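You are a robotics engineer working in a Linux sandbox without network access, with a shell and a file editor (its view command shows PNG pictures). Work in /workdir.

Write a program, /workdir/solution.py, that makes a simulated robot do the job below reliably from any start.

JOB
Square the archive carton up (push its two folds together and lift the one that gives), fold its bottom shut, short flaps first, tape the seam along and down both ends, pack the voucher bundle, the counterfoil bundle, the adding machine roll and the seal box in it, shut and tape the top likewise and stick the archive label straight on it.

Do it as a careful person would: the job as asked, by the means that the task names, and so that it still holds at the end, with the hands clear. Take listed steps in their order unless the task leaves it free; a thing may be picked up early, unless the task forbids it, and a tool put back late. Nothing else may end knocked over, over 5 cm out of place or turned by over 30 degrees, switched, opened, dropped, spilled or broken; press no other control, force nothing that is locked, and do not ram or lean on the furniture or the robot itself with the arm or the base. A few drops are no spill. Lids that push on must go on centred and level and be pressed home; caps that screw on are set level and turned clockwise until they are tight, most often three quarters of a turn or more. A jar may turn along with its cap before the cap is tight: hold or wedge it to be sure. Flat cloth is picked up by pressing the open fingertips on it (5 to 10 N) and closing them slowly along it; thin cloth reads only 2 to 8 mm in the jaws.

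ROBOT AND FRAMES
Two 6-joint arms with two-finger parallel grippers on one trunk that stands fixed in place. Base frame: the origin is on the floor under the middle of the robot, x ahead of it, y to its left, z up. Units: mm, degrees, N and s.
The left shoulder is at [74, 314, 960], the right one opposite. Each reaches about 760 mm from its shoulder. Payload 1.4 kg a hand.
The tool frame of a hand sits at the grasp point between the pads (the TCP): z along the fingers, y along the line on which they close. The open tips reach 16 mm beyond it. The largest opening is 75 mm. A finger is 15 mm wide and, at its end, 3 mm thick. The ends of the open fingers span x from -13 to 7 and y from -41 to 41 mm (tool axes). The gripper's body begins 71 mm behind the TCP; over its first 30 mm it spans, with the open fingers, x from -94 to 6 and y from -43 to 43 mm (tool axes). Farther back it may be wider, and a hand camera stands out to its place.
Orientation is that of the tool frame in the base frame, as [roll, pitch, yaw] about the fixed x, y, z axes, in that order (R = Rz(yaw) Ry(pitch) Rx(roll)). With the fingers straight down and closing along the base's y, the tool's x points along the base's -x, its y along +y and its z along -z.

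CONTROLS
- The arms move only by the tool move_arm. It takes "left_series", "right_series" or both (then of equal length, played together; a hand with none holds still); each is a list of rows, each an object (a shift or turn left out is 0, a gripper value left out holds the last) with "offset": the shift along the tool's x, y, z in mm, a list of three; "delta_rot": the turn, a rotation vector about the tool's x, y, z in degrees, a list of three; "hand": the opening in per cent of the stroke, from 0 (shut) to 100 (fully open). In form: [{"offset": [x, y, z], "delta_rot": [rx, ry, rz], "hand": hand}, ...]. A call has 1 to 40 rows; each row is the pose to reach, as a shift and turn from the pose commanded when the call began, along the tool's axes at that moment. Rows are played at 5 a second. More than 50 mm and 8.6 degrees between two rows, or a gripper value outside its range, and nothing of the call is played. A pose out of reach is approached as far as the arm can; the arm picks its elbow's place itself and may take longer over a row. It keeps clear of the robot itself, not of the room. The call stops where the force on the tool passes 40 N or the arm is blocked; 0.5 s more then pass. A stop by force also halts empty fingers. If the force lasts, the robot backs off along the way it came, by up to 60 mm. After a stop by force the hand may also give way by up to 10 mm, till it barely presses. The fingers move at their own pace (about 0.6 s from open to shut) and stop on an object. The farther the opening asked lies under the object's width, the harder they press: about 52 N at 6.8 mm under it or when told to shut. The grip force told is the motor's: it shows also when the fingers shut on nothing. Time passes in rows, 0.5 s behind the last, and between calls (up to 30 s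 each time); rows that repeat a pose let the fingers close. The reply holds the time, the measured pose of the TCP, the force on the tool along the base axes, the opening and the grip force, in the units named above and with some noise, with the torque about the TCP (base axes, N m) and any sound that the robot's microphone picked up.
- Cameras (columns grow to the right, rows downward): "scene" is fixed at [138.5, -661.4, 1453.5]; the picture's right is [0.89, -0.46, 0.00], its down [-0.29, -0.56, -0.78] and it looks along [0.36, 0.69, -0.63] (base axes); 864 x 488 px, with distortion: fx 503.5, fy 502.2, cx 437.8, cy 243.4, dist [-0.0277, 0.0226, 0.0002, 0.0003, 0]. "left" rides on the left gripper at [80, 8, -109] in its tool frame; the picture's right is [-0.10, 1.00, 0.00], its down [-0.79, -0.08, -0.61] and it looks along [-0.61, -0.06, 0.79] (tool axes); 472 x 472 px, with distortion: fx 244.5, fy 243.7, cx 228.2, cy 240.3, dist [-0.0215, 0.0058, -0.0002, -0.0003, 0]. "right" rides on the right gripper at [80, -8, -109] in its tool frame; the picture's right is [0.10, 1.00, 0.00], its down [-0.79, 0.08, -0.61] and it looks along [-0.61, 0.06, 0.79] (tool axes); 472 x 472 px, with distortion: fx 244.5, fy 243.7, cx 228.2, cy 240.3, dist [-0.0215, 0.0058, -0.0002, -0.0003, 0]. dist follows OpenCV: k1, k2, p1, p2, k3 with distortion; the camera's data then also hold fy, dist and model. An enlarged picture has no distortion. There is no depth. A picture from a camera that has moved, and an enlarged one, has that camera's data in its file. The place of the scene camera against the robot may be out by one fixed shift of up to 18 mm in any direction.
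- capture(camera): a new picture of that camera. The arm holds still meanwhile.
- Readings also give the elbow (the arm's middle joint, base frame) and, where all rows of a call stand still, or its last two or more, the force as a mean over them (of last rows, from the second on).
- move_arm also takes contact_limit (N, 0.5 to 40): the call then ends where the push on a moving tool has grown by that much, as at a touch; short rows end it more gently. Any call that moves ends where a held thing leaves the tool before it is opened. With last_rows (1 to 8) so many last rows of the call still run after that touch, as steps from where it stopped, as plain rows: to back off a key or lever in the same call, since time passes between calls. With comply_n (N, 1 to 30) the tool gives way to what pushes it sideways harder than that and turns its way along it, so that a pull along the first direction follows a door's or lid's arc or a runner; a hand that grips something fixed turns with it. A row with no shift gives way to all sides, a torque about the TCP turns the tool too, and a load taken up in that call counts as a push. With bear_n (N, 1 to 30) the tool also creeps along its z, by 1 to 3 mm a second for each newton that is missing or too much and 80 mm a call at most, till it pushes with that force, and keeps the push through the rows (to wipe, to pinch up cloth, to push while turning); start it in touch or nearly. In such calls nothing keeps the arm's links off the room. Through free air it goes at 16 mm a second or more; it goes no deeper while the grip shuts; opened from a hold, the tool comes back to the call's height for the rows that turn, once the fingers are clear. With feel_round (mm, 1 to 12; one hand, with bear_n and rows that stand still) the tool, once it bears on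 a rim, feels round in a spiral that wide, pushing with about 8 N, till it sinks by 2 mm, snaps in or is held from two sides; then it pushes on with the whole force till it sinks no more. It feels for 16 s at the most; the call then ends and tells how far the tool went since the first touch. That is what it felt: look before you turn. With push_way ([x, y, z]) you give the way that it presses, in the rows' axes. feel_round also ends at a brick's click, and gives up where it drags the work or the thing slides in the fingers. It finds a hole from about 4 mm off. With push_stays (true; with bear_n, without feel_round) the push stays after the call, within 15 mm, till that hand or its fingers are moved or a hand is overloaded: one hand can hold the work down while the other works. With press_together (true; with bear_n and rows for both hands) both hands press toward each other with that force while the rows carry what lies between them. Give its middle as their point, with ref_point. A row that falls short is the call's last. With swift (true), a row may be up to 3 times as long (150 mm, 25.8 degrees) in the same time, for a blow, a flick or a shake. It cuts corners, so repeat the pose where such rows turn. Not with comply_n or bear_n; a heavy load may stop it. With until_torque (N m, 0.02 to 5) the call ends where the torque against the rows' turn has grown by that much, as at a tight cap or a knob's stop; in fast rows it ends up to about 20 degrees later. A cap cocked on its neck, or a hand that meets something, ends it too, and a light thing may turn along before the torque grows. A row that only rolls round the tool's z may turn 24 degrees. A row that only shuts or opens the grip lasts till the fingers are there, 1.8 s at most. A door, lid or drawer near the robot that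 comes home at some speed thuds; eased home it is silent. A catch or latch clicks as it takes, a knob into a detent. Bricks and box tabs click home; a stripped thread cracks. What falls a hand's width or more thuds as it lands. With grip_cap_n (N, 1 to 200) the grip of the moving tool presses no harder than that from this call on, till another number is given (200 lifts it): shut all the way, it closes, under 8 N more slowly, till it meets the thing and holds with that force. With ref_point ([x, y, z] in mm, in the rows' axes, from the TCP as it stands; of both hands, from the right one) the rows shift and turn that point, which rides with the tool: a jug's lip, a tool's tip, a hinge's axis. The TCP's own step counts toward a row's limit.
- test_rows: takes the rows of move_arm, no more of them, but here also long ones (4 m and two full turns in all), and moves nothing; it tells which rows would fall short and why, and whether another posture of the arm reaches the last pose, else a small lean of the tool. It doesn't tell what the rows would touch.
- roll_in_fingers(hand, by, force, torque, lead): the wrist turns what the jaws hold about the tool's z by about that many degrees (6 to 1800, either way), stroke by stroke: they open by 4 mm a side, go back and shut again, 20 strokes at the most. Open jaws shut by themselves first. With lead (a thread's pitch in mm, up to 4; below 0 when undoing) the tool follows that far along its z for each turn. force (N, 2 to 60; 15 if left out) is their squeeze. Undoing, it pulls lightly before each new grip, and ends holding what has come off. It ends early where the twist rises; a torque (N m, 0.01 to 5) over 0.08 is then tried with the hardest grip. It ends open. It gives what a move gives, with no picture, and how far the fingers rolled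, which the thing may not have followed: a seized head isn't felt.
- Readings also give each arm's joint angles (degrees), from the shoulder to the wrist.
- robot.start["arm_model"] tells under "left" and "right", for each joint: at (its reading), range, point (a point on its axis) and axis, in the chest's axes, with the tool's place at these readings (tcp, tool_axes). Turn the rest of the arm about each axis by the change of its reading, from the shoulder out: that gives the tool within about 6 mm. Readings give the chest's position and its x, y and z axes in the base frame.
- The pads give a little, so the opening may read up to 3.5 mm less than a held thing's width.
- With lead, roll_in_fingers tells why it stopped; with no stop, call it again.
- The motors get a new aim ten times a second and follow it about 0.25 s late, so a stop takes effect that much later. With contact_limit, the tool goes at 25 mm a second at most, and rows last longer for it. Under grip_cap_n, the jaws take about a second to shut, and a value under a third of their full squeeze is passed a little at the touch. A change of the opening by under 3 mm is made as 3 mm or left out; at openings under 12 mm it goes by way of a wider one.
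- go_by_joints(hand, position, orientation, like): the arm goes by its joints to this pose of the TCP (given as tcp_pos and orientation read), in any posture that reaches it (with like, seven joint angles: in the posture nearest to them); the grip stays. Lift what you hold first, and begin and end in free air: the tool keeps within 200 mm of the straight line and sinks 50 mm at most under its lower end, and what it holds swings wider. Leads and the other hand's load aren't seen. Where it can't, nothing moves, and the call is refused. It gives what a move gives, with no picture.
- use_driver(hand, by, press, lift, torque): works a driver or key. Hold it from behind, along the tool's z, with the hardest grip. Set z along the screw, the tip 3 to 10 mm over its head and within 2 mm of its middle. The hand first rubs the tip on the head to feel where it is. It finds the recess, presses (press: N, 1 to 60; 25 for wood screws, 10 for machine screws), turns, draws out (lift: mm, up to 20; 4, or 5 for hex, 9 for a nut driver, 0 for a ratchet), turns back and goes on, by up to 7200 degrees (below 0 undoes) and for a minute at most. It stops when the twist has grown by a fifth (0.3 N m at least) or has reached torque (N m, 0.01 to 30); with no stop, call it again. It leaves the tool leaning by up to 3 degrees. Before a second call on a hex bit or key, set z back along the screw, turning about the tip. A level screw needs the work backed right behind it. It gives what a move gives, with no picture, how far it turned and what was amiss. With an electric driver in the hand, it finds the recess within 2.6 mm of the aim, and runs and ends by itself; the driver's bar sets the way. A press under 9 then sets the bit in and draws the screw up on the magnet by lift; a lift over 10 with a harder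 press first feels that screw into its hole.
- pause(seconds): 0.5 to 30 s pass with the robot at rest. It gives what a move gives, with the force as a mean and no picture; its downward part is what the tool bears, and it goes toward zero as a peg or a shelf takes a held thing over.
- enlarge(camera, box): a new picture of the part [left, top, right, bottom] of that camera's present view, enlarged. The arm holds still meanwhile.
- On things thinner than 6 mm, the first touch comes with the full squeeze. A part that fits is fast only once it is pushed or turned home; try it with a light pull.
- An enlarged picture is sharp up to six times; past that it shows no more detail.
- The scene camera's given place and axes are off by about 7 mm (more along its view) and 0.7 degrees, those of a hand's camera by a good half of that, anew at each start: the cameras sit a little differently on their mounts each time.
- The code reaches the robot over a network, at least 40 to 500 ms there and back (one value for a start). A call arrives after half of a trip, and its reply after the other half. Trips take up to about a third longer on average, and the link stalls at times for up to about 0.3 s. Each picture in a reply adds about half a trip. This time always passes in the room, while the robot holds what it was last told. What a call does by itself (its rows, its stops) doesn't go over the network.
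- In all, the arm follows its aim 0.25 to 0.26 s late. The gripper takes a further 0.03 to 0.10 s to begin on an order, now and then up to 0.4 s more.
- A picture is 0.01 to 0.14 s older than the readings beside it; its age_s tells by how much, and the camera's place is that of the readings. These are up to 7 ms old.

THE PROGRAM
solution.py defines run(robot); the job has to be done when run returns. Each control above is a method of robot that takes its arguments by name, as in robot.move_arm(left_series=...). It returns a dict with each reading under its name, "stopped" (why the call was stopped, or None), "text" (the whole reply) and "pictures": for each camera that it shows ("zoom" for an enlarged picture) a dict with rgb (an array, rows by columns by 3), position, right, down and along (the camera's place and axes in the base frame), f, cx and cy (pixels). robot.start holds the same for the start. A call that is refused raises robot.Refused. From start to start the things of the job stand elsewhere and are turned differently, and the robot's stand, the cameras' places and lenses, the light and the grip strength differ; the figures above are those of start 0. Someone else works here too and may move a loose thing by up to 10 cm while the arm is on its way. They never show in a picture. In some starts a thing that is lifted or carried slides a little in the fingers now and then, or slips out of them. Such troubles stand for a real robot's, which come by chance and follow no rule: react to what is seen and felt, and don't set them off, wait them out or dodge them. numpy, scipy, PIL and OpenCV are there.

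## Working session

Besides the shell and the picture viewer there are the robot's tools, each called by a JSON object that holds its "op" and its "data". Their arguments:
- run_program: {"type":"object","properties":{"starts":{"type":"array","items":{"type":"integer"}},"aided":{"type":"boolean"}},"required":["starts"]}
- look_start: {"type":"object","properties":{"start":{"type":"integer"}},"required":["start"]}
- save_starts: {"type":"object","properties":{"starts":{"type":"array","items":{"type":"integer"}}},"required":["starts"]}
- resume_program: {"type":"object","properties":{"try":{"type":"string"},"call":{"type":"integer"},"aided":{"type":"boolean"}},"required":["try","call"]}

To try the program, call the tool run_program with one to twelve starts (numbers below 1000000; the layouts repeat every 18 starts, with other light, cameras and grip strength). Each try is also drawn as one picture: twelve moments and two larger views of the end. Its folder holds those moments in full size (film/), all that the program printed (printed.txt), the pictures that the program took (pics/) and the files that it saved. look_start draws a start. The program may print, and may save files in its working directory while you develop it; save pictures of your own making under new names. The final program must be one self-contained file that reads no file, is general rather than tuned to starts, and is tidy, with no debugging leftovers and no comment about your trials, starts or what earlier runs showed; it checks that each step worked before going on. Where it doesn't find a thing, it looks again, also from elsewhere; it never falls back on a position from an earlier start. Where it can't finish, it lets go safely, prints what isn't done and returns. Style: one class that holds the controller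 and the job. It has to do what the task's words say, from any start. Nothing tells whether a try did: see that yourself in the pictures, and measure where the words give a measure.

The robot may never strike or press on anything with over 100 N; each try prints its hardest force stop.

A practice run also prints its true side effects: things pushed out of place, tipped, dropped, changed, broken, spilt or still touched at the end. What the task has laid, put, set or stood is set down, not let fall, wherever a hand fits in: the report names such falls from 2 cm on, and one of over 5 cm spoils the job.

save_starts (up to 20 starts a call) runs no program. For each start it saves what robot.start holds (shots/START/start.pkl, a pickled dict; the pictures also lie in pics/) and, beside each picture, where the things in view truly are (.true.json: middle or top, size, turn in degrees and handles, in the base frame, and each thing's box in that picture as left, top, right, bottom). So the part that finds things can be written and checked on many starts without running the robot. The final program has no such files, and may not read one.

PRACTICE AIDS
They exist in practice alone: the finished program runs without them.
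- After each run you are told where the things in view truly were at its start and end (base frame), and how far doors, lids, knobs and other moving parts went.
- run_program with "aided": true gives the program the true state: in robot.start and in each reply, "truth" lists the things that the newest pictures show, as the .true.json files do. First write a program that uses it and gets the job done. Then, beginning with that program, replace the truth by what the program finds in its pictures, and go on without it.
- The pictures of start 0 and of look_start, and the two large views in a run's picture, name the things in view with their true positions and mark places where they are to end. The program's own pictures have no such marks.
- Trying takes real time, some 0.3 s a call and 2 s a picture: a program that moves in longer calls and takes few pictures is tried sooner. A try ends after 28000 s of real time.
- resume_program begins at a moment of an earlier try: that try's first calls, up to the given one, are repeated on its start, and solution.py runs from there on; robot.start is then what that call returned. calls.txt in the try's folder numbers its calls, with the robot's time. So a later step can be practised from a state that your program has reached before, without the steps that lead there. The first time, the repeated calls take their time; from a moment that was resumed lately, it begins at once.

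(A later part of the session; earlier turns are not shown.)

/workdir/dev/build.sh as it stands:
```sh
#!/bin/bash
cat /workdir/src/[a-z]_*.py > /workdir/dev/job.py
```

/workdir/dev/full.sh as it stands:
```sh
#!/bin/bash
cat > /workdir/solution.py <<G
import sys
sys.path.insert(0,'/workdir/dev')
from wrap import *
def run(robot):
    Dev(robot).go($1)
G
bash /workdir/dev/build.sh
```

```bash
cd /workdir; cat src/f_fold.py src/c_calibration.py
```

```text
    # ------------------------------------------------------------------ folding and packing

    def on_short_flap(self, hand, angle, tilt):
        """The pose of a fingertip on a short flap that is folded so far, and the push that holds it there."""
        carton, side = self.places['carton'], SIDE[hand]
        outward = vec(0, side * cos(angle), sin(angle))
        place = vec(-2, side * (111.5 - 58 * sin(angle)), 41.7 + 58 * cos(angle)) + 2.5 * outward
        lean = np.interp(angle, (100, 150), (38, 14))
        tool = pose(facing((tilt, -side * sin(lean), -cos(lean)), (0, side, 0)), place,
                    (np.interp(angle, (60, 100), (0, 5)), 0, 14))
        return carton @ tool, carton[:3, :3] @ outward * -np.interp(angle, (0, 40, 100, 120), (1.5, 6.4, 6.4, 3.5))

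    def fold_short_flaps(self, over):
        """Fold both short flaps; the hands named bend theirs far over, so that it stays down, and let go."""
        def on(hand, angle):
            return self.on_short_flap(hand, angle, .03) if hand in over else self.on_short_flap(hand, .97 * angle, .12)

        def fold(hands, angles, **options):
            for first, last in zip(angles, angles[1:]):
                self.move(**{hand: [on(hand, angle)[0] for angle in np.linspace(first, last, 4)[1:]] for hand in hands},
                          speed=50, push={hand: on(hand, last)[1] for hand in hands}, **options)

        def away(hand, angle, y, z):
            return shifted(on(hand, angle)[0], *self.places['carton'][:3, :3] @ (0, SIDE[hand] * y, z))

        self.approach(both(lambda hand: [away(hand, 0, y, 0) for y in (30, 0)]))
        fold(HANDS, (0, 20, 45, 70, 92))
        fold(over, (92, 122, 142))
        fold(over, (142, 160), hold=10)
        self.move(**{hand: [away(hand, angle, 0, 0) for angle in (140, 120, 100, 80, 55)] + [away(hand, 55, 50, 55)]
                     for hand in over}, speed=100, push=FREE)

    def on_long_flap(self, hand, angle):
        """The pose of a finger whose slanting back rides on a long flap's edge, and its push: left on the near one."""
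        side, late = SIDE[hand], max(0, angle - 50) / 40
        tip = 76 * vec(sin(min(angle, 50)), cos(min(angle, 50))) - ((26, 15) if hand == 'left' else (22, 18))
        tip += (vec(55, 2) - tip) * late
        rotation = (facing((0, -sin(50), -cos(50)), (-1, 0, 0)) if hand == 'left' else
                    rot(y=np.interp(angle, (40, 75), (-35, -5))) @ facing((0, sin(50), -cos(50)), (0, -1, 0)))
        push = (side * np.interp(angle, (0, 20, 50, 90), (2, 3, 3, 0)), 0,
                -np.interp(angle, (0, 20, 50, 70, 90), (2, 5.5, 4.5, 5.5, 8.5)))
        place = (side * (tip[0] - 76), side * (15 * late - 9) - 5, 45.7 + tip[1])
        return self.places['carton'] @ pose(rotation, place, TIP), self.places['carton'][:3, :3] @ push

    def plough(self, hands, angles):
        """Fold these hands' long flaps through the angles."""
        if angles[0] == 0:
            self.approach({hand: [shifted(self.on_long_flap(hand, 0)[0], -10 * SIDE[hand], 0, 22),
                                  self.on_long_flap(hand, 0)[0]] for hand in hands})
        for first, last in zip(angles, angles[1:]):
            self.move(**{hand: [self.on_long_flap(hand, a)[0] for a in ((first + last) / 2, last)] for hand in hands},
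                      speed=50, push={hand: self.on_long_flap(hand, last)[1] for hand in hands})
            for _ in range(2):
                if max(map(self.held_up, hands)) > 15:
                    self.call('pause', seconds=3)
            if max(map(self.held_up, hands)) > 24:
                raise RuntimeError('a long flap does not give')

    def fold_long_flaps(self):
        self.plough([hand for hand in HANDS if not self.arms[hand].push.any()], (0, 15, 32, 50))
        self.plough(HANDS, (50, 68, 80, 90))
        self.call('pause', seconds=3)
        self.move(**both(lambda hand: [self.on_long_flap(hand, angle)[0] for angle in (70, 50, 35)]
                         + [shifted(self.on_long_flap(hand, 35)[0], 0, 60 * SIDE[hand], 40)]), speed=100, push=FREE)

    def fold_end(self, fold_short, bottom):
        """Fold the upper end, short flaps first, and go on from what is seen till all four are down."""
        shapes, shape = [tube_shape(top, bottom) for top in (FOLDED, HALF_FOLDED, OPEN)], 2
        for _ in range(4):
            pressed = (shape == 0 or self.attempt(fold_short)) and self.attempt(self.fold_long_flaps)
            shape = self.find('carton', [(each, self.places['carton']) for each in shapes])
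            if pressed and shape == 0:
                return
        raise RuntimeError('the flaps do not stay down')

    def fold_bottom(self):
        def fold_short():
            self.fold_short_flaps(HANDS)
            self.find_carton(shape=tube_shape(HALF_FOLDED))

        self.fold_end(fold_short, OPEN)

    def fold_top(self):
        """The goods leave room to bend only the right short flap over, so the far long flap traps the left one."""
        def fold_short():
            self.fold_short_flaps(['right'])
            self.press({'left': self.arms['left'].push + (2.5, 0, 0)})
            self.plough(['right'], (0, 15, 32, 50))
            self.move([shifted(self.goal('left'), 0, y, z) for y, z in ((5, 15), (30, 70))], push=FREE)

        self.fold_end(fold_short, TAPED)

    def hover(self, name, hand, turn, grasp, opening, height=65):
        """Go above a thing and look again till it is seen to lie there; returns the pose that takes it."""
        before = None
        for _ in range(5):
            place = self.places[name]
            tool = grasp(place)
            self.travel(opening={hand: opening}, **{hand: backed(tool, height)})
            if before is not None and (apart(before, tool) < (12, 15)).all():
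                return tool
            before = tool
            self.find(name, [(self.shapes[name], place)], [hand], turn,
                      [self.capture(hand)] + self.enlarge(place[:3, 3], 300))
        raise RuntimeError(f'the {name} does not stay in its place')

    def grasp(self, name, hand, tool, widths, cap=200):
        """Go down to a thing that has one of these widths, and grip it."""
        self.move(**{hand: backed(tool, 45)}, speed=80)
        for back in (32, 0, 0):
            self.firm(hand)
            self.move(**{hand: backed(tool, back)}, speed=60, least=2)
            if self.held_up(hand) > 14:
                raise RuntimeError(f'the fingers landed on the {name}')
        if abs(self.grip(hand, 0, cap) - vec(*widths) + .5).min() > 5:
            raise RuntimeError(f'the fingers missed the {name}')
        del self.obstacles[name]

    def put_back(self, hand):
        """Set what the hand holds down where it was taken."""
        arm, load = self.arms[hand], self.arms[hand].load
        if not load.name:
            return
        self.travel(**{hand: turned(shifted(load.rest, -10, 0, 130), (0, -25, 0))})
        self.move(**{hand: [shifted(load.rest, z=up) for up in (40, 20)]}, speed=100)
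        for up in (12, -1):
            self.firm(hand)
            self.move(**{hand: shifted(load.rest, z=up)}, speed=30)
        arm.load = load._replace(weight=0)
        self.move(**{hand: load.rest}, least=3)
        self.grip(hand, arm.opening + 20)
        arm.load = NO_LOAD
        self.places.pop(load.name + ' home', None)
        self.add_obstacle(load.name, self.places[load.name], corners(self.shapes[load.name]))
        self.move(**{hand: backed(load.rest, 75)})

    def slide(self, name, hand, point, shift, force):
        """Shift a thing under a fingertip that presses on this point of it."""
        finger = pose(leaning(0, 35), apply(self.places[name], point), TIP)
        way, down = shift / (np.linalg.norm(shift) + 1), vec(0, 0, -force)
        self.approach({hand: [shifted(finger, z=up) for up in (40, 0)]})
        self.press({hand: down})
        self.move(**{hand: shifted(finger, *shift + 8 * way)}, speed=30, push={hand: down + way * force / 2}, hold=2)
        self.press(FREE)
        self.move(**{hand: shifted(self.goal(hand), z=40)}, speed=80)
        self.places[name] = shifted(self.places[name], *shift)

    def take_good(self, name):
        """Lift a good by its sides, with the left hand as upright as it can be; a long one is held off its middle."""
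        length, width, height = GOODS[name][0]
        off, opening, turn = (length - width) / 4.5, min(75, width + 20), 90 * (length != width)

        def grasp(p):
            p = p if turn else frame(*p[:3, 3], 90)
            wrists = [self.posture('left', p @ frame(yaw=yaw) @ pose(np.diag([1., -1, -1]), (-off, 0, height - 3)))
                      for yaw in (0, 180)]
            tool = self.true_pose('left', min(wrists, key=lambda item: item[1].sum() + abs(item[0][5]) / 20)[0])
            lowest = apply(tool, [(0, side * opening / 2, 16) for side in (-1, 1)])[:, 2].min()
            return shifted(tool, z=max(0, p[2, 3] + 1 - lowest))

        tool = self.hover(name, 'left', turn, grasp, opening)
        if abs(tool[2, 1]) > sin(9):
            self.slide(name, 'left', (0, 0, height), vec(-18, 0, 0), 4)
            tool = self.hover(name, 'left', turn, grasp, opening)
        self.grasp(name, 'left', tool, (width, height), 18)
        balls = vec(*[(off + end * (length - width) / 2, 0, height / 2, width * .6) for end in (-1, 1)])
        self.arms['left'].load = NO_LOAD._replace(name=name, balls=balls, weight=1, rest=tool)
        self.move(backed(tool, 65), speed=100)

    def stow(self, name, doubt):
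        """Set the good that the left hand holds down in the carton, which has moved if it is seen off by over doubt."""
        (_, width, height), (x, y, floor, lean), carton = GOODS[name][0], BERTHS[name], self.places['carton']
        low = floor + height + 4 + width / 2 * sin(abs(lean)) + DESK - UPRIGHT

        def inside(up):
            return carton @ pose(rot(y=-lean) @ rot(z=90) @ np.diag([1., -1, -1]),
                                 (x - min(up, 80) * sin(lean) / cos(lean), y, low + up))

        self.find('carton', [(self.shapes['carton'], carton)], ['right'])
        if (apart(carton, self.places['carton']) > doubt).any():
            carton = self.places['carton']
        self.places['carton'] = carton
        self.travel(inside(190 - floor))
        for way in ((160 - floor,), (110, 70, 40, 14), (0,)):
            self.firm('left')
            self.move([inside(up) for up in way], speed=100 if way[-1] else 35)
            if self.held_up('left') > 15:
                raise RuntimeError(f'the {name} does not go down')
        self.grip('left', self.arms['left'].opening + 9)
        self.release('left')
        self.move([inside(up) for up in (25, 70, 110, 160 - floor)], speed=150)

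    def pack_good(self, name):
        if self.arms['left'].load.name:
            self.stow(name, (0, 0))
        elif not (abs(apply(inverse(self.places['carton']), self.places[name][:3, 3]))[:2] < (70, 105)).all():
            self.take_good(name)
            self.stow(name, (24, 7))
        self.find_carton()

    def pack(self):
        for name in GOODS:
            self.persist(self.pack_good, name)

    # ------------------------------------------------------------------ calibration

    @staticmethod
    def features(shot, plane, size):
        """Features of a plane in a picture: their places on it, their rays and their descriptors."""
        step = 1.2
        grey = cv2.cvtColor(shot.rgb, cv2.COLOR_RGB2GRAY).astype(np.float32)
        view, free = (rectify(shot, image, plane, size, step) for image in (grey, shot.free))
        free = cv2.erode(free, np.ones((9, 9)))
        if free.sum() < 3000:
            return None
        view = 255 * np.clip(view / np.percentile(view[free > 0], 98), 0, 1) ** .8
        sift = cv2.SIFT_create(1500, contrastThreshold=.02, enable_precise_upscale=True)
        points, descriptors = sift.detectAndCompute(view.astype(np.uint8), free)
        if len(points) < 20:
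            return None
        places = np.array([point.pt for point in points]) * step
        local = apply(inverse(shot.pose) @ plane, np.c_[places, np.zeros(len(places))])
        return SimpleNamespace(places=places, rays=unit(local),
                               descriptors=np.sqrt(descriptors / descriptors.sum(1, keepdims=True)))

    def match(self, shots, plane, size, reach, flat):
        """Rows (picture, ray, other picture, ray) for features that lie within reach of each other on a plane."""
        found, rows = [self.features(shot, plane, size) for shot in shots], []
        for (i, a), (j, b) in itertools.combinations(enumerate(found), 2):
            if a is None or b is None or shots[i].camera == shots[j].camera == 'scene':
                continue
            likeness = a.descriptors @ b.descriptors.T * (cdist(a.places, b.places) < reach)
            best, (second, first) = likeness.argmax(1), np.sort(likeness, axis=1)[:, -2:].T
            good = (likeness.argmax(0)[best] == np.arange(len(best))) & (first > .88) & (1 - first < .7 * (1 - second))
            if flat and good.sum() >= 12:
                inliers = cv2.findHomography(a.places[good], b.places[best[good]], cv2.RANSAC, 2.5)[1]
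                good[good] = inliers.ravel() > 0
            if good.sum() >= (12 if flat else 3):
                ends = [np.c_[np.full(good.sum(), k), rays] for k, rays in ((i, a.rays[good]), (j, b.rays[best[good]]))]
                rows.append(np.hstack(ends[::-1] if shots[j].camera == 'scene' else ends)[:30])
        return np.vstack(rows + [np.zeros((0, 8))])

    @staticmethod
    def bundle(shots, leaflet, on_leaflet, on_desk, scales):
        """The cameras' poses and the leaflet's plane that explain the matches best, whatever the arms read."""
        def unpack(x):
            cameras = np.array([shot.pose @ nudge(six) for shot, six in zip(shots, x[3:].reshape(-1, 6))])
            return cameras, leaflet @ nudge([*x[:2], 0, 0, 0, x[2]])

        def sights(cameras, rows):
            return [(cameras[k, :3, 3], np.einsum('nij,nj->ni', cameras[k, :3, :3], rays))
                    for k, rays in ((rows[:, c].astype(int), rows[:, c + 1:c + 4]) for c in (0, 4))]

        def errors(x):
            cameras, plane = unpack(x)
            (a, u), (b, v) = sights(cameras, on_leaflet)
            spots = a + u * ((plane[:3, 3] - a) @ plane[:3, 2] / (u @ plane[:3, 2]))[:, None]
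            misses = (unit(spots - b) - v).ravel()
            (a, u), (b, v) = sights(cameras, on_desk)
            base = unit(b - a)
            spans = np.sqrt(1 - ((base * u).sum(1) ** 2 + (base * v).sum(1) ** 2) / 2)
            return 244 * np.r_[misses, (np.cross(u, v) * base).sum(1) / spans]

        sigma = np.r_[1, 5, 60, [1, 1, 1, 4, 4, 4] * len(shots)]
        x = 0 * sigma
        for scale in scales:
            x = least_squares(errors, x, 0 * x, sigma, scale, 2)[0]
        return unpack(x)

    def fit_arms(self, shots, cameras, leaflet):
        """Set the errors of the arms and cameras so that they explain these poses, up to their common frame."""
        def regauged(p, x):
            middle = vec(400, 0, 1000)
            return shifted(nudge(x[:6]) @ pose(p[:3, :3], (p[:3, 3] - middle) * (1 + x[6] / 100)), *middle)

        def errors(x):
            for arm, values in zip(self.arms.values(), x[13:].reshape(2, 16)):
                arm.offsets, arm.base, arm.flex = values[:6], values[6:9], 1 + values[15]
                arm.mount = nudge(values[9:15])
            self.scene.mount = nudge(x[7:13])
            gaps = [inverse(self.camera_pose(shot)) @ regauged(camera, x) for shot, camera in zip(shots, cameras)]
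            return np.ravel([[*rotvec(gap[:3, :3]) / .08, *gap[:3, 3] / (1.5 if shot.camera == 'scene' else .6)]
                             for shot, gap in zip(shots, gaps)])

        sigma = np.r_[[5] * 3, [50] * 3, 3, [.7] * 3, 10, 10, 15,
                      ([1, .6, .6, 2.5, 2.5, 2.5] + [7] * 3 + [.3] * 3 + [2.5, 2.5, 6, .15]) * 2]
        x = 0 * sigma
        for scale in (100, 8, 2):
            x, left = least_squares(errors, x, 0 * x, sigma, scale, 2)
        return regauged(leaflet, x), np.median(abs(left))

    def calibrate(self, shots):
        """Find how far the arms and the cameras truly are from their readings, from what the pictures share."""
        leaflet, on_desk = LEAFLET, np.zeros((0, 8))
        for reach, scales in ((200, (30, 6, 1.5)), (15, (2, 1, .5))):
            on_leaflet = self.match(shots, leaflet @ frame(-420, -230), (840, 460), reach, True)
            if reach < 100:
                on_desk = self.match(shots, frame(230, -650, DESK + 25), (520, 1150), 70, False)
            cameras, leaflet = self.bundle(shots, leaflet, on_leaflet, on_desk, scales)
            matched = np.bincount(np.r_[on_leaflet, on_desk][:, [0, 4]].astype(int).ravel(), minlength=len(shots)) > 60
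            leaflet, misfit = self.fit_arms(list(itertools.compress(shots, matched)), cameras[matched], leaflet)
            for shot in shots:
                self.place_picture(shot)
        if misfit > 1.5 or matched.sum() < 14:
            raise RuntimeError('the pictures do not agree with each other')
        self.learn_white(shots, leaflet)
        return leaflet

    def learn_white(self, shots, leaflet):
        """Take the leaflet's paper for white, for each camera."""
        for camera in (*HANDS, 'scene'):
            views = [(rectify(shot, shot.rgb, leaflet @ frame(-120, -100), (240, 200), 4),
                      rectify(shot, shot.free, leaflet @ frame(-120, -100), (240, 200), 4))
                     for shot in shots if shot.camera == camera]
            whites = [np.percentile(rgb[free > 0], 75, axis=0) for rgb, free in views if free.mean() > .3]
            self.white[camera] = np.median(whites or [(200, 200, 200)], axis=0).astype(np.float32)
```

View /workdir/runs/098_start177/film.png

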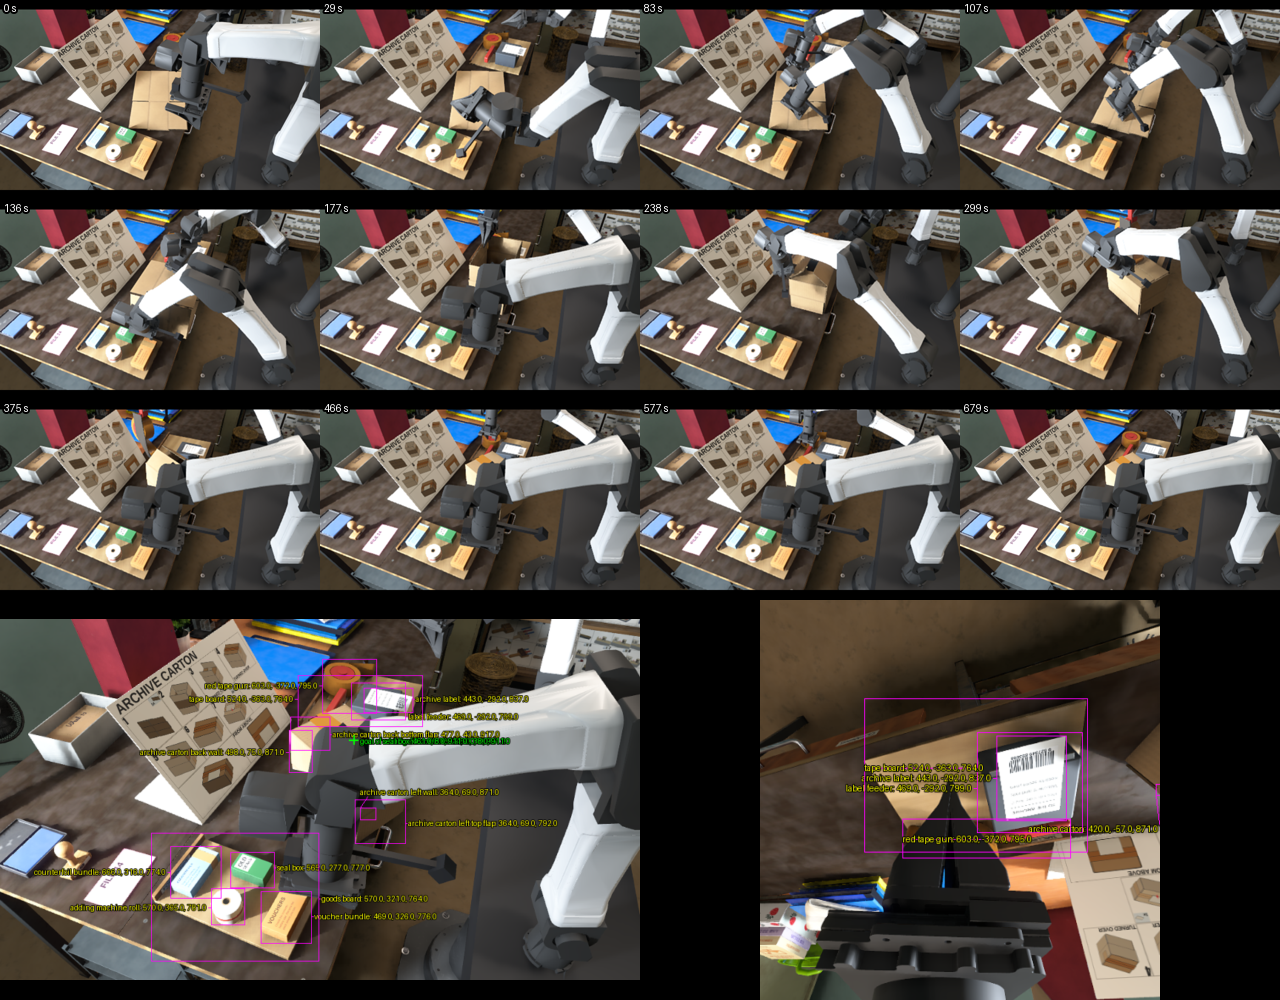

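View /workdir/runs/098_start179/film.png

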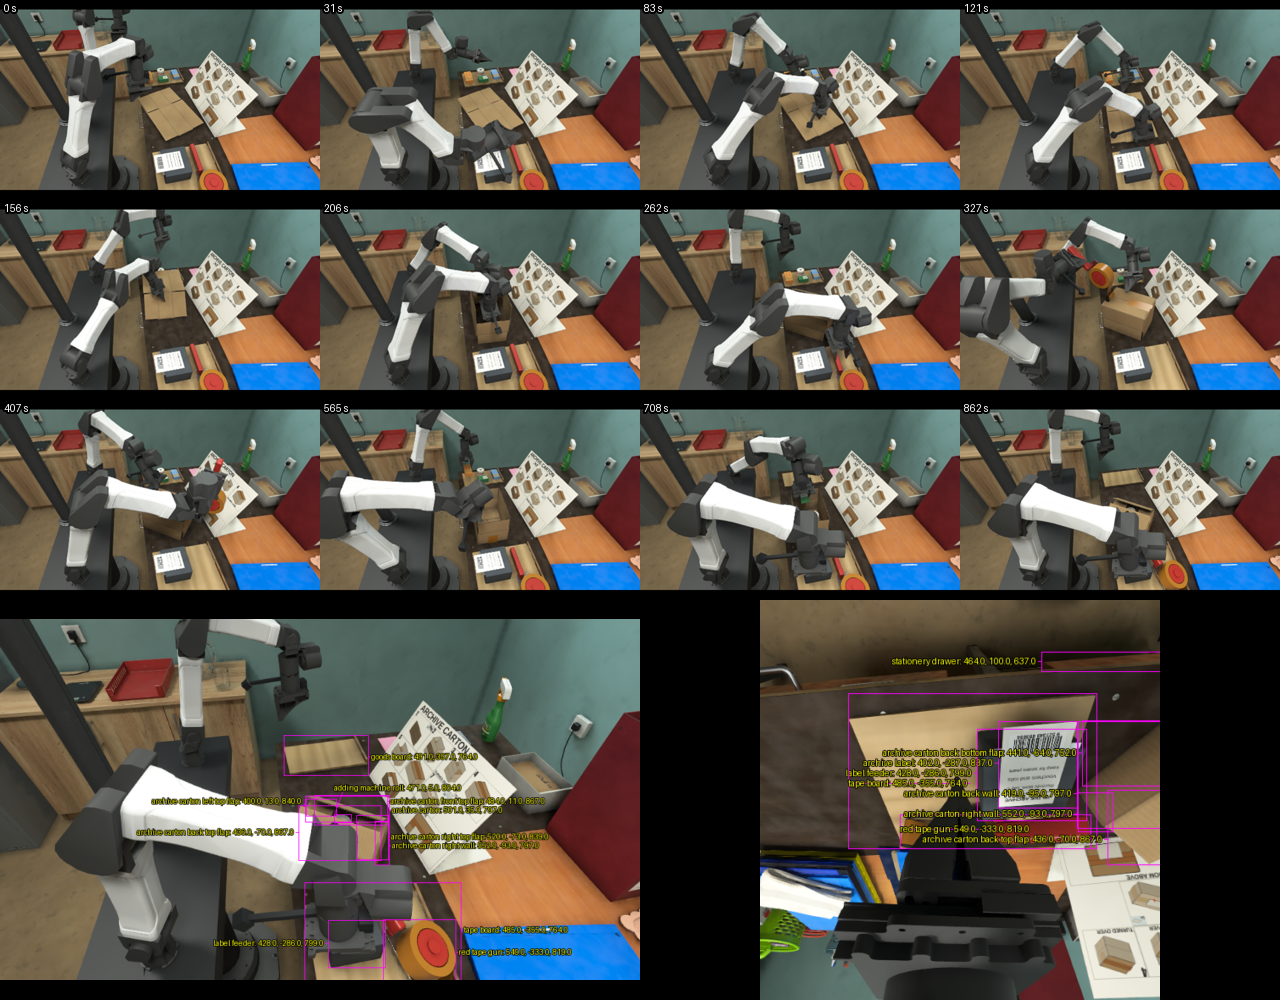

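View /workdir/runs/098_start180/film.png

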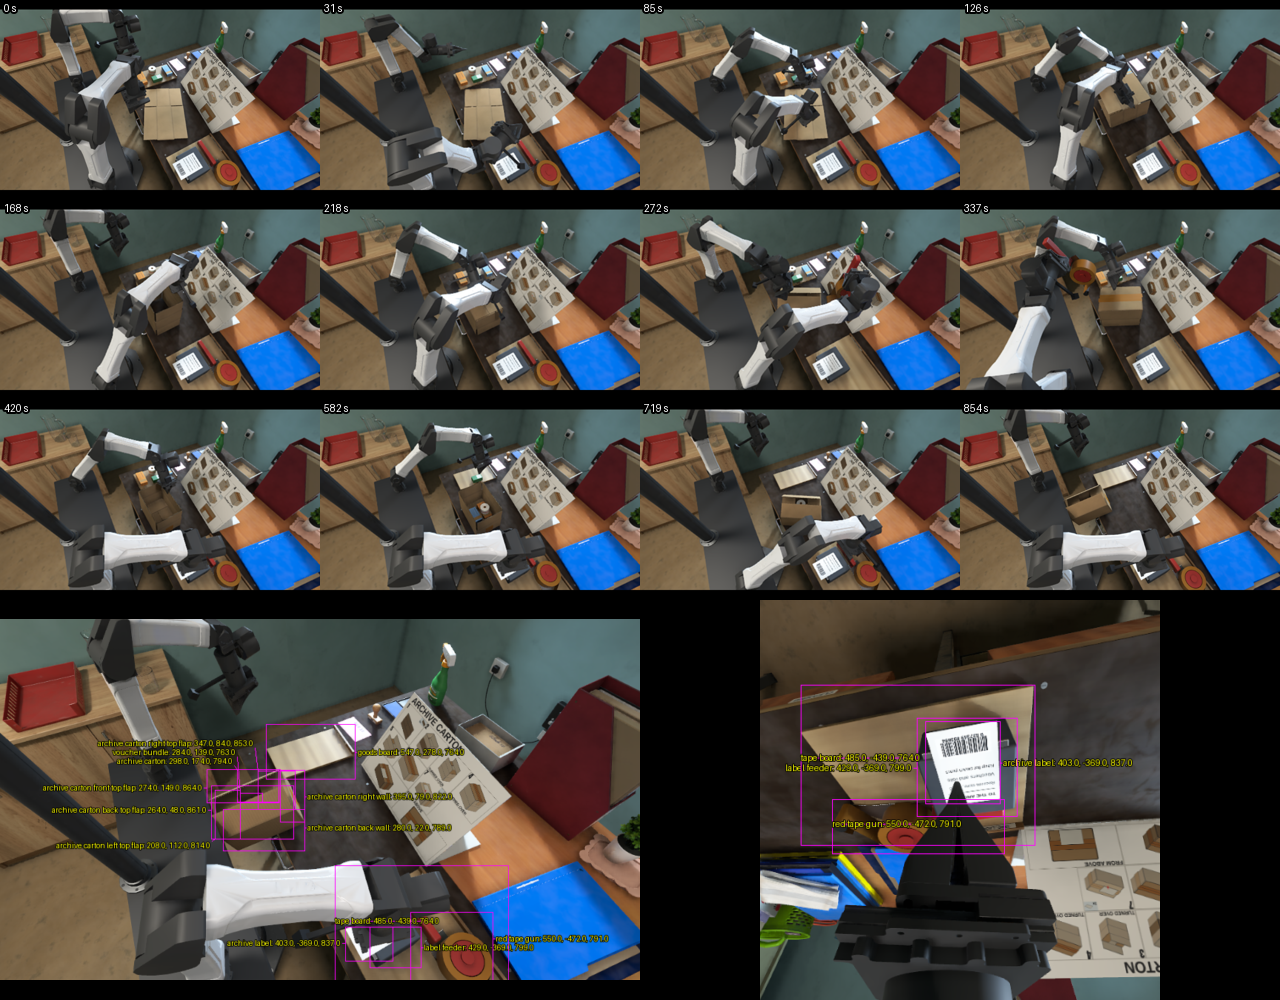

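```bash
cd /workdir; bash dev/full.sh; cat solution.py
```

```text
import sys
sys.path.insert(0,'/workdir/dev')
from wrap import *
def run(robot):
    Dev(robot).go()
```

{"op": "run_program", "data": {"starts": [177,179,180,185,188,189,190,191,192,193,194,195], "aided": true}}

```text
start 177: the program ran to its end; ended at 904 s after 516 calls; force stops 1, the hardest at 40 N; side effects: none; picture: runs/099_start177/film.png
truly, at the start (base frame, mm): archive carton middle [500.0, 95.0, 752.0], turned -71.0 degrees; voucher bundle middle [469.0, 326.0, 776.0], turned -93.0 degrees; archive carton inside top [462.0, 82.0, 828.0], turned -71.0 degrees; counterfoil bundle middle [666.0, 316.0, 774.0], turned -93.0 degrees; adding machine roll middle [570.0, 365.0, 781.0], turned -93.0 degrees; seal box middle [565.0, 277.0, 777.0], turned -93.0 degrees; archive label middle [443.0, -292.0, 837.0], turned -91.0 degrees; archive carton front bottom flap middle [421.0, 67.0, 752.0], turned to 0.0 degrees (shut 90.0, open 0.0); archive carton left bottom flap middle [413.0, 102.0, 758.0], turned to 0.0 degrees (shut 90.0, open 0.0); archive carton back bottom flap middle [469.0, -74.0, 761.0], turned to 0.0 degrees (shut 90.0, open 0.0); archive carton left wall middle [488.0, 128.0, 758.0], turned to 2.0 degrees (shut 90.0, open 0.0); archive carton right bottom flap middle [484.0, -106.0, 754.0], turned to -0.0 degrees (shut 90.0, open 0.0); archive carton back wall middle [549.0, -47.0, 761.0], turned to 178.0 degrees (shut 90.0, open 0.0); archive carton left top flap middle [564.0, 154.0, 758.0], turned to 0.0 degrees (shut 90.0, open 0.0); goods board middle [570.0, 321.0, 764.0], turned -93.0 degrees; label feeder middle [469.0, -292.0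, 799.0], turned -91.0 degrees
truly, at the end (base frame, mm): archive carton middle [545.0, -34.0, 797.0], turned -92.0 degrees; archive label middle [500.0, -33.0, 845.0], turned -2.0 degrees; label feeder middle [469.0, -292.0, 799.0], turned -90.0 degrees; tape board middle [525.0, -363.0, 764.0], turned -91.0 degrees; archive carton right wall middle [465.0, -146.0, 797.0], turned to 87.4 degrees (shut 90.0, open 0.0); red tape gun middle [601.0, -361.0, 795.0], turned -90.0 degrees; goods board middle [570.0, 321.0, 764.0], turned -93.0 degrees; archive carton right top flap middle [464.0, -108.0, 839.0], turned to 90.5 degrees (shut 90.0, open 0.0); archive carton left wall middle [472.0, 77.0, 797.0], turned to 87.4 degrees (shut 90.0, open 0.0); archive carton back top flap middle [430.0, -36.0, 843.0], turned to 90.2 degrees (shut 90.0, open 0.0); archive carton back wall middle [391.0, -35.0, 797.0], turned to 92.6 degrees (shut 90.0, open 0.0); archive carton left top flap middle [472.0, 39.0, 839.0], turned to 90.0 degrees (shut 90.0, open 0.0); archive carton front top flap middle [507.0, -32.0, 843.0], turned to 90.3 degrees (shut 90.0, open 0.0); archive carton back bottom flap middle [430.0, -36.0, 752.0], turned to 90.0 degrees (shut 90.0, open 0.0)
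truly, parts that move: archive carton front bottom flap turns from 90 (shut) to 0 (open) degrees: 0 at the start, 0 to 90.4 on the way, 90 at the end; archive carton left bottom flap turns from 90 (shut) to 0 (open) degrees: 0 at the start, 0 to 163.2 on the way, 89.7 at the end; archive carton back bottom flap turns from 90 (shut) to 0 (open) degrees: 0 at the start, -6.8 to 90.4 on the way, 90 at the end; archive carton left wall turns from 90 (shut) to 0 (open) degrees: 2 at the start, 2 to 135 on the way, 87.4 at the end; archive carton right bottom flap turns from 90 (shut) to 0 (open) degrees: -0 at the start, -0 to 161.8 on the way, 89.8 at the end; archive carton back wall turns from 90 (shut) to 0 (open) degrees: 178 at the start, 45 to 178 on the way, 92.6 at the end; archive carton left top flap turns from 90 (shut) to 0 (open) degrees: 0 at the start, -0.1 to 107 on the way, 90 at the end; archive carton front top flap turns from 90 (shut) to 0 (open) degrees: 0 at the start, -6.3 to 90.3 on the way, 90.3 at the end
Trouble: the fingers landed on the voucher bundle
Trouble: stopped in row 1 (right hand): the force on the tool passed its limit at 40 N (the readings are from after the stop); the commanded pose is now the measured one
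Trouble: stopped in row 3 (right hand): the held thing left the tool; the commanded pose is now the measured one

start 179: the program ran to its end; ended at 881 s after 471 calls; force stops 0; side effects: none; picture: runs/099_start179/film.png
truly, at the start (base frame, mm): archive carton middle [447.0, 141.0, 752.0], turned -70.0 degrees; voucher bundle middle [389.0, 392.0, 776.0], turned -87.0 degrees; archive carton inside top [409.0, 128.0, 828.0], turned -70.0 degrees; counterfoil bundle middle [587.0, 401.0, 774.0], turned -87.0 degrees; adding machine roll middle [486.0, 441.0, 781.0], turned -87.0 degrees; seal box middle [490.0, 353.0, 777.0], turned -87.0 degrees; archive label middle [402.0, -287.0, 837.0], turned -89.0 degrees; archive carton back bottom flap middle [418.0, -28.0, 761.0], turned to 0.0 degrees (shut 90.0, open 0.0); archive carton front bottom flap middle [368.0, 113.0, 752.0], turned to 0.0 degrees (shut 90.0, open 0.0); archive carton left bottom flap middle [360.0, 147.0, 758.0], turned to 0.0 degrees (shut 90.0, open 0.0); archive carton right bottom flap middle [433.0, -60.0, 754.0], turned to -0.0 degrees (shut 90.0, open 0.0); archive carton back wall middle [497.0, 0.0, 761.0], turned to 178.0 degrees (shut 90.0, open 0.0); archive carton left wall middle [435.0, 174.0, 758.0], turned to 2.0 degrees (shut 90.0, open 0.0); archive carton right wall middle [509.0, -34.0, 754.0], turned to 2.0 degrees (shut 90.0, open 0.0); archive carton back top flap middle [576.0, 28.0, 761.0], turned to 0.0 degrees (shut 90.0, open 0.0); label feeder middle [428.0, -286.0, 799.0], turned -89.0 degrees
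truly, at the end (base frame, mm): archive carton middle [532.0, -32.0, 797.0], turned -91.0 degrees; archive label middle [488.0, -30.0, 846.0], turned -1.0 degrees; label feeder middle [428.0, -286.0, 799.0], turned -89.0 degrees; tape board middle [485.0, -355.0, 764.0], turned -89.0 degrees; goods board middle [491.0, 397.0, 764.0], turned -87.0 degrees; red tape gun middle [549.0, -350.0, 791.0], turned -89.0 degrees; archive carton right wall middle [452.0, -145.0, 797.0], turned to 87.4 degrees (shut 90.0, open 0.0); archive carton right top flap middle [451.0, -107.0, 839.0], turned to 90.0 degrees (shut 90.0, open 0.0); archive carton right bottom flap middle [451.0, -107.0, 755.0], turned to 89.7 degrees (shut 90.0, open 0.0); archive carton left wall middle [457.0, 78.0, 797.0], turned to 87.4 degrees (shut 90.0, open 0.0); archive carton back top flap middle [416.0, -36.0, 843.0], turned to 90.2 degrees (shut 90.0, open 0.0); archive carton left top flap middle [458.0, 40.0, 839.0], turned to 89.9 degrees (shut 90.0, open 0.0); archive carton back wall middle [378.0, -35.0, 797.0], turned to 92.6 degrees (shut 90.0, open 0.0); archive carton front top flap middle [493.0, -31.0, 843.0], turned to 90.3 degrees (shut 90.0, open 0.0); stationery drawer middle [464.0, 100.0, 637.0], slid to 0.0 (shut 0.0, open 270.0)
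truly, parts that move: archive carton back bottom flap turns from 90 (shut) to 0 (open) degrees: 0 at the start, -8.1 to 90.4 on the way, 90 at the end; archive carton front bottom flap turns from 90 (shut) to 0 (open) degrees: 0 at the start, 0 to 90.4 on the way, 90 at the end; archive carton left bottom flap turns from 90 (shut) to 0 (open) degrees: 0 at the start, 0 to 164 on the way, 89.7 at the end; archive carton right bottom flap turns from 90 (shut) to 0 (open) degrees: -0 at the start, -0 to 161.3 on the way, 89.7 at the end; archive carton back wall turns from 90 (shut) to 0 (open) degrees: 178 at the start, 45 to 178 on the way, 92.6 at the end; archive carton left wall turns from 90 (shut) to 0 (open) degrees: 2 at the start, 2 to 135 on the way, 87.4 at the end; archive carton right wall turns from 90 (shut) to 0 (open) degrees: 2 at the start, 2 to 135 on the way, 87.4 at the end; archive carton back top flap turns from 90 (shut) to 0 (open) degrees: 0 at the start, -0.1 to 90.3 on the way, 90.2 at the end

start 180: the program ran to its end; ended at 896 s after 472 calls; force stops 0; side effects: none; picture: runs/099_start180/film.png
truly, at the start (base frame, mm): voucher bundle middle [446.0, 282.0, 776.0], turned -93.0 degrees; archive carton inside top [461.0, 65.0, 828.0], turned -114.0 degrees; counterfoil bundle middle [643.0, 273.0, 774.0], turned -93.0 degrees; adding machine roll middle [546.0, 322.0, 781.0], turned -93.0 degrees; seal box middle [542.0, 234.0, 777.0], turned -93.0 degrees; archive label middle [403.0, -369.0, 837.0], turned -90.0 degrees; archive carton back bottom flap middle [359.0, -53.0, 761.0], turned to 0.0 degrees (shut 90.0, open 0.0); archive carton right bottom flap middle [348.0, -87.0, 754.0], turned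 to -0.0 degrees (shut 90.0, open 0.0); archive carton back wall middle [435.0, -88.0, 761.0], turned to 178.0 degrees (shut 90.0, open 0.0); archive carton right wall middle [421.0, -120.0, 754.0], turned to 2.0 degrees (shut 90.0, open 0.0); archive carton front bottom flap middle [421.0, 83.0, 752.0], turned to 0.0 degrees (shut 90.0, open 0.0); archive carton left bottom flap middle [439.0, 113.0, 758.0], turned to 0.0 degrees (shut 90.0, open 0.0); goods board middle [547.0, 278.0, 764.0], turned -93.0 degrees; archive carton back top flap middle [512.0, -123.0, 761.0], turned to 0.0 degrees (shut 90.0, open 0.0); archive carton right top flap middle [493.0, -153.0, 754.0], turned to -0.0 degrees (shut 90.0, open 0.0); archive carton left wall middle [512.0, 80.0, 758.0], turned to 2.0 degrees (shut 90.0, open 0.0)
truly, at the end (base frame, mm): archive carton middle [509.0, -32.0, 797.0], turned -91.0 degrees; archive label middle [465.0, -31.0, 846.0], turned -2.0 degrees; label feeder middle [429.0, -369.0, 799.0], turned -90.0 degrees; tape board middle [485.0, -439.0, 764.0], turned -90.0 degrees; red tape gun middle [547.0, -442.0, 791.0], turned -91.0 degrees; archive carton right wall middle [429.0, -145.0, 797.0], turned to 87.4 degrees (shut 90.0, open 0.0); goods board middle [547.0, 278.0, 764.0], turned -93.0 degrees; archive carton right top flap middle [429.0, -107.0, 839.0], turned to 90.0 degrees (shut 90.0, open 0.0); archive carton right bottom flap middle [429.0, -107.0, 755.0], turned to 89.7 degrees (shut 90.0, open 0.0); archive carton left wall middle [435.0, 78.0, 797.0], turned to 87.4 degrees (shut 90.0, open 0.0); archive carton back top flap middle [394.0, -36.0, 843.0], turned to 90.2 degrees (shut 90.0, open 0.0); archive carton left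 top flap middle [436.0, 40.0, 839.0], turned to 90.0 degrees (shut 90.0, open 0.0); archive carton back wall middle [355.0, -35.0, 797.0], turned to 92.6 degrees (shut 90.0, open 0.0); archive carton front top flap middle [471.0, -31.0, 843.0], turned to 90.3 degrees (shut 90.0, open 0.0)
truly, parts that move: archive carton back bottom flap turns from 90 (shut) to 0 (open) degrees: 0 at the start, -7.5 to 90.3 on the way, 90 at the end; archive carton right bottom flap turns from 90 (shut) to 0 (open) degrees: -0 at the start, -0 to 159 on the way, 89.7 at the end; archive carton back wall turns from 90 (shut) to 0 (open) degrees: 178 at the start, 45 to 178 on the way, 92.6 at the end; archive carton right wall turns from 90 (shut) to 0 (open) degrees: 2 at the start, 2 to 135 on the way, 87.4 at the end; archive carton front bottom flap turns from 90 (shut) to 0 (open) degrees: 0 at the start, 0 to 90.4 on the way, 90 at the end; archive carton left bottom flap turns from 90 (shut) to 0 (open) degrees: 0 at the start, 0 to 163.1 on the way, 89.7 at the end; archive carton back top flap turns from 90 (shut) to 0 (open) degrees: 0 at the start, 0 to 90.3 on the way, 90.2 at the end; archive carton right top flap turns from 90 (shut) to 0 (open) degrees: -0 at the start, -0 to 159.6 on the way, 90 at the end

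start 185: the program ran to its end; ended at 923 s after 469 calls; force stops 0; side effects: none; picture: runs/099_start185/film.png
truly, at the start (base frame, mm): archive carton middle [445.0, -49.0, 752.0], turned -86.0 degrees; voucher bundle middle [656.0, 263.0, 776.0], turned 100.0 degrees; archive carton inside top [405.0, -51.0, 828.0], turned -86.0 degrees; counterfoil bundle middle [460.0, 230.0, 774.0], turned 100.0 degrees; adding machine roll middle [565.0, 203.0, 781.0], turned 100.0 degrees; seal box middle [551.0, 290.0, 777.0], turned 100.0 degrees; archive label middle [402.0, -422.0, 837.0], turned -88.0 degrees; archive carton front bottom flap middle [361.0, -55.0, 752.0], turned to 0.0 degrees (shut 90.0, open 0.0); archive carton left bottom flap middle [362.0, -19.0, 758.0], turned to 0.0 degrees (shut 90.0, open 0.0); archive carton back bottom flap middle [372.0, -204.0, 761.0], turned to 0.0 degrees (shut 90.0, open 0.0); archive carton left wall middle [442.0, -14.0, 758.0], turned to 2.0 degrees (shut 90.0, open 0.0); archive carton right bottom flap middle [378.0, -239.0, 754.0], turned to -0.0 degrees (shut 90.0, open 0.0); archive carton back wall middle [455.0, -198.0, 761.0], turned to 178.0 degrees (shut 90.0, open 0.0); archive carton right wall middle [458.0, -233.0, 754.0], turned to 2.0 degrees (shut 90.0, open 0.0); archive carton left top flap middle [522.0, -8.0, 758.0], turned to 0.0 degrees (shut 90.0, open 0.0); archive carton front top flap middle [528.0, -43.0, 752.0], turned to 0.0 degrees (shut 90.0, open 0.0)
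truly, at the end (base frame, mm): archive carton middle [523.0, -29.0, 797.0], turned -92.0 degrees; archive label middle [478.0, -23.0, 846.0], turned -1.0 degrees; label feeder middle [428.0, -421.0, 799.0], turned -88.0 degrees; tape board middle [486.0, -489.0, 764.0], turned -88.0 degrees; archive carton right wall middle [442.0, -141.0, 797.0], turned to 87.4 degrees (shut 90.0, open 0.0); red tape gun middle [547.0, -497.0, 791.0], turned -90.0 degrees; archive carton right top flap middle [442.0, -103.0, 839.0], turned to 90.0 degrees (shut 90.0, open 0.0); goods board middle [555.0, 246.0, 764.0], turned 100.0 degrees; archive carton left wall middle [450.0, 83.0, 797.0], turned to 87.4 degrees (shut 90.0, open 0.0); archive carton right bottom flap middle [442.0, -103.0, 755.0], turned to 89.7 degrees (shut 90.0, open 0.0); archive carton left top flap middle [451.0, 45.0, 839.0], turned to 89.9 degrees (shut 90.0, open 0.0); archive carton back top flap middle [407.0, -31.0, 843.0], turned to 90.2 degrees (shut 90.0, open 0.0); archive carton back wall middle [369.0, -29.0, 797.0], turned to 92.6 degrees (shut 90.0, open 0.0); archive carton front top flap middle [485.0, -27.0, 843.0], turned to 90.3 degrees (shut 90.0, open 0.0)
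truly, parts that move: archive carton front bottom flap turns from 90 (shut) to 0 (open) degrees: 0 at the start, 0 to 90.4 on the way, 90 at the end; archive carton left bottom flap turns from 90 (shut) to 0 (open) degrees: 0 at the start, 0 to 162.1 on the way, 89.7 at the end; archive carton back bottom flap turns from 90 (shut) to 0 (open) degrees: 0 at the start, -7.1 to 90.3 on the way, 90 at the end; archive carton left wall turns from 90 (shut) to 0 (open) degrees: 2 at the start, 2 to 135 on the way, 87.4 at the end; archive carton right bottom flap turns from 90 (shut) to 0 (open) degrees: -0 at the start, -0 to 160.6 on the way, 89.7 at the end; archive carton back wall turns from 90 (shut) to 0 (open) degrees: 178 at the start, 45 to 178 on the way, 92.6 at the end; archive carton right wall turns from 90 (shut) to 0 (open) degrees: 2 at the start, 2 to 135 on the way, 87.4 at the end; archive carton left top flap turns from 90 (shut) to 0 (open) degrees: 0 at the start, 0 to 106.6 on the way, 89.9 at the end

start 188: the program ran to its end; ended at 854 s after 483 calls; force stops 0; side effects: none; picture: runs/099_start188/film.png
truly, at the start (base frame, mm): archive carton middle [485.0, -51.0, 752.0], turned -92.0 degrees; voucher bundle middle [398.0, 175.0, 776.0], turned -91.0 degrees; archive carton inside top [445.0, -50.0, 828.0], turned -92.0 degrees; counterfoil bundle middle [596.0, 170.0, 774.0], turned -91.0 degrees; adding machine roll middle [498.0, 216.0, 781.0], turned -91.0 degrees; seal box middle [496.0, 128.0, 777.0], turned -91.0 degrees; archive label middle [398.0, -497.0, 837.0], turned -87.0 degrees; archive carton back bottom flap middle [396.0, -199.0, 761.0], turned to 0.0 degrees (shut 90.0, open 0.0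); archive carton front bottom flap middle [401.0, -49.0, 752.0], turned to 0.0 degrees (shut 90.0, open 0.0); archive carton left bottom flap middle [406.0, -14.0, 758.0], turned to 0.0 degrees (shut 90.0, open 0.0); archive carton right bottom flap middle [399.0, -234.0, 754.0], turned to -0.0 degrees (shut 90.0, open 0.0); archive carton back wall middle [480.0, -201.0, 761.0], turned to 178.0 degrees (shut 90.0, open 0.0); archive carton left wall middle [486.0, -16.0, 758.0], turned to 2.0 degrees (shut 90.0, open 0.0); archive carton right wall middle [479.0, -237.0, 754.0], turned to 2.0 degrees (shut 90.0, open 0.0); archive carton back top flap middle [564.0, -204.0, 761.0], turned to 0.0 degrees (shut 90.0, open 0.0); archive carton front top flap middle [568.0, -54.0, 752.0], turned to 0.0 degrees (shut 90.0, open 0.0)
truly, at the end (base frame, mm): archive carton middle [520.0, -55.0, 797.0], turned -91.0 degrees; archive label middle [476.0, -53.0, 845.0], turned -2.0 degrees; label feeder middle [424.0, -495.0, 799.0], turned -86.0 degrees; archive carton right wall middle [441.0, -169.0, 797.0], turned to 87.4 degrees (shut 90.0, open 0.0); archive carton right top flap middle [440.0, -130.0, 839.0], turned to 90.0 degrees (shut 90.0, open 0.0); tape board middle [484.0, -562.0, 764.0], turned -87.0 degrees; goods board middle [500.0, 172.0, 764.0], turned -91.0 degrees; archive carton right bottom flap middle [440.0, -130.0, 755.0], turned to 89.7 degrees (shut 90.0, open 0.0); red tape gun middle [546.0, -551.0, 791.0], turned -89.0 degrees; archive carton back top flap middle [405.0, -59.0, 843.0], turned to 90.2 degrees (shut 90.0, open 0.0); archive carton back wall middle [367.0, -58.0, 797.0], turned to 92.6 degrees (shut 90.0, open 0.0); archive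 carton front top flap middle [482.0, -54.0, 843.0], turned to 90.3 degrees (shut 90.0, open 0.0); archive carton left wall middle [446.0, 55.0, 797.0], turned to 87.4 degrees (shut 90.0, open 0.0); archive carton back bottom flap middle [405.0, -59.0, 752.0], turned to 90.0 degrees (shut 90.0, open 0.0); archive carton left top flap middle [447.0, 17.0, 839.0], turned to 89.9 degrees (shut 90.0, open 0.0); stationery drawer middle [464.0, -100.0, 637.0], slid to 0.0 (shut 0.0, open 270.0)
truly, parts that move: archive carton back bottom flap turns from 90 (shut) to 0 (open) degrees: 0 at the start, -6.7 to 90.4 on the way, 90 at the end; archive carton front bottom flap turns from 90 (shut) to 0 (open) degrees: 0 at the start, -2.8 to 90.3 on the way, 90 at the end; archive carton left bottom flap turns from 90 (shut) to 0 (open) degrees: 0 at the start, 0 to 160.6 on the way, 89.7 at the end; archive carton right bottom flap turns from 90 (shut) to 0 (open) degrees: -0 at the start, -0 to 162.9 on the way, 89.7 at the end; archive carton back wall turns from 90 (shut) to 0 (open) degrees: 178 at the start, 45 to 178 on the way, 92.6 at the end; archive carton left wall turns from 90 (shut) to 0 (open) degrees: 2 at the start, 2 to 135 on the way, 87.4 at the end; archive carton right wall turns from 90 (shut) to 0 (open) degrees: 2 at the start, 2 to 135 on the way, 87.4 at the end; archive carton back top flap turns from 90 (shut) to 0 (open) degrees: 0 at the start, 0 to 90.3 on the way, 90.2 at the end

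start 189: the program ran to its end; ended at 478 s after 256 calls; force stops 0; side effects: seal box is still touched; picture: runs/099_start189/film.png
truly, at the start (base frame, mm): archive carton middle [482.0, 27.0, 752.0], turned -82.0 degrees; voucher bundle middle [595.0, 279.0, 776.0], turned 76.0 degrees; archive carton inside top [443.0, 21.0, 828.0], turned -82.0 degrees; counterfoil bundle middle [404.0, 328.0, 774.0], turned 76.0 degrees; adding machine roll middle [489.0, 261.0, 781.0], turned 76.0 degrees; seal box middle [510.0, 346.0, 777.0], turned 76.0 degrees; archive label middle [413.0, -350.0, 837.0], turned -90.0 degrees; archive carton front bottom flap middle [399.0, 14.0, 752.0], turned to 0.0 degrees (shut 90.0, open 0.0); archive carton left bottom flap middle [398.0, 50.0, 758.0], turned to 0.0 degrees (shut 90.0, open 0.0); archive carton back bottom flap middle [421.0, -134.0, 761.0], turned to 0.0 degrees (shut 90.0, open 0.0); archive carton right bottom flap middle [430.0, -168.0, 754.0], turned to -0.0 degrees (shut 90.0, open 0.0); archive carton left wall middle [477.0, 61.0, 758.0], turned to 2.0 degrees (shut 90.0, open 0.0); archive carton back wall middle [504.0, -122.0, 761.0], turned to 178.0 degrees (shut 90.0, open 0.0); archive carton right wall middle [509.0, -157.0, 754.0], turned to 2.0 degrees (shut 90.0, open 0.0); archive carton left top flap middle [556.0, 73.0, 758.0], turned to 0.0 degrees (shut 90.0, open 0.0); archive carton front top flap middle [565.0, 39.0, 752.0], turned to 0.0 degrees (shut 90.0, open 0.0)
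truly, at the end (base frame, mm): voucher bundle middle [568.0, 293.0, 776.0], turned 75.0 degrees; counterfoil bundle middle [404.0, 328.0, 774.0], turned 76.0 degrees; adding machine roll middle [489.0, 261.0, 781.0], turned 76.0 degrees; seal box middle [509.0, 346.0, 777.0], turned 76.0 degrees; archive label middle [413.0, -350.0, 837.0], turned -90.0 degrees; goods board middle [497.0, 304.0, 764.0], turned 76.0 degrees; label feeder middle [439.0, -350.0, 799.0], turned -90.0 degrees; index card middle [760.0, 320.0, 751.0], turned -87.0 degrees; tape board middle [495.0, -420.0, 764.0], turned -90.0 degrees; archive carton right top flap middle [443.0, -143.0, 877.0], turned to -0.0 degrees (shut 90.0, open 0.0); archive carton left top flap middle [442.0, 80.0, 877.0], turned to -0.0 degrees (shut 90.0, open 0.0); red tape gun middle [555.0, -425.0, 791.0], turned -89.0 degrees; rubber stamp middle [860.0, 330.0, 789.0], turned -85.0 degrees; archive carton right wall middle [443.0, -143.0, 797.0], turned to 87.4 degrees (shut 90.0, open 0.0); archive carton back top flap middle [366.0, -35.0, 881.0], turned to 1.2 degrees (shut 90.0, open 0.0); archive carton front top flap middle [518.0, -28.0, 881.0], turned to 1.0 degrees (shut 90.0, open 0.0)
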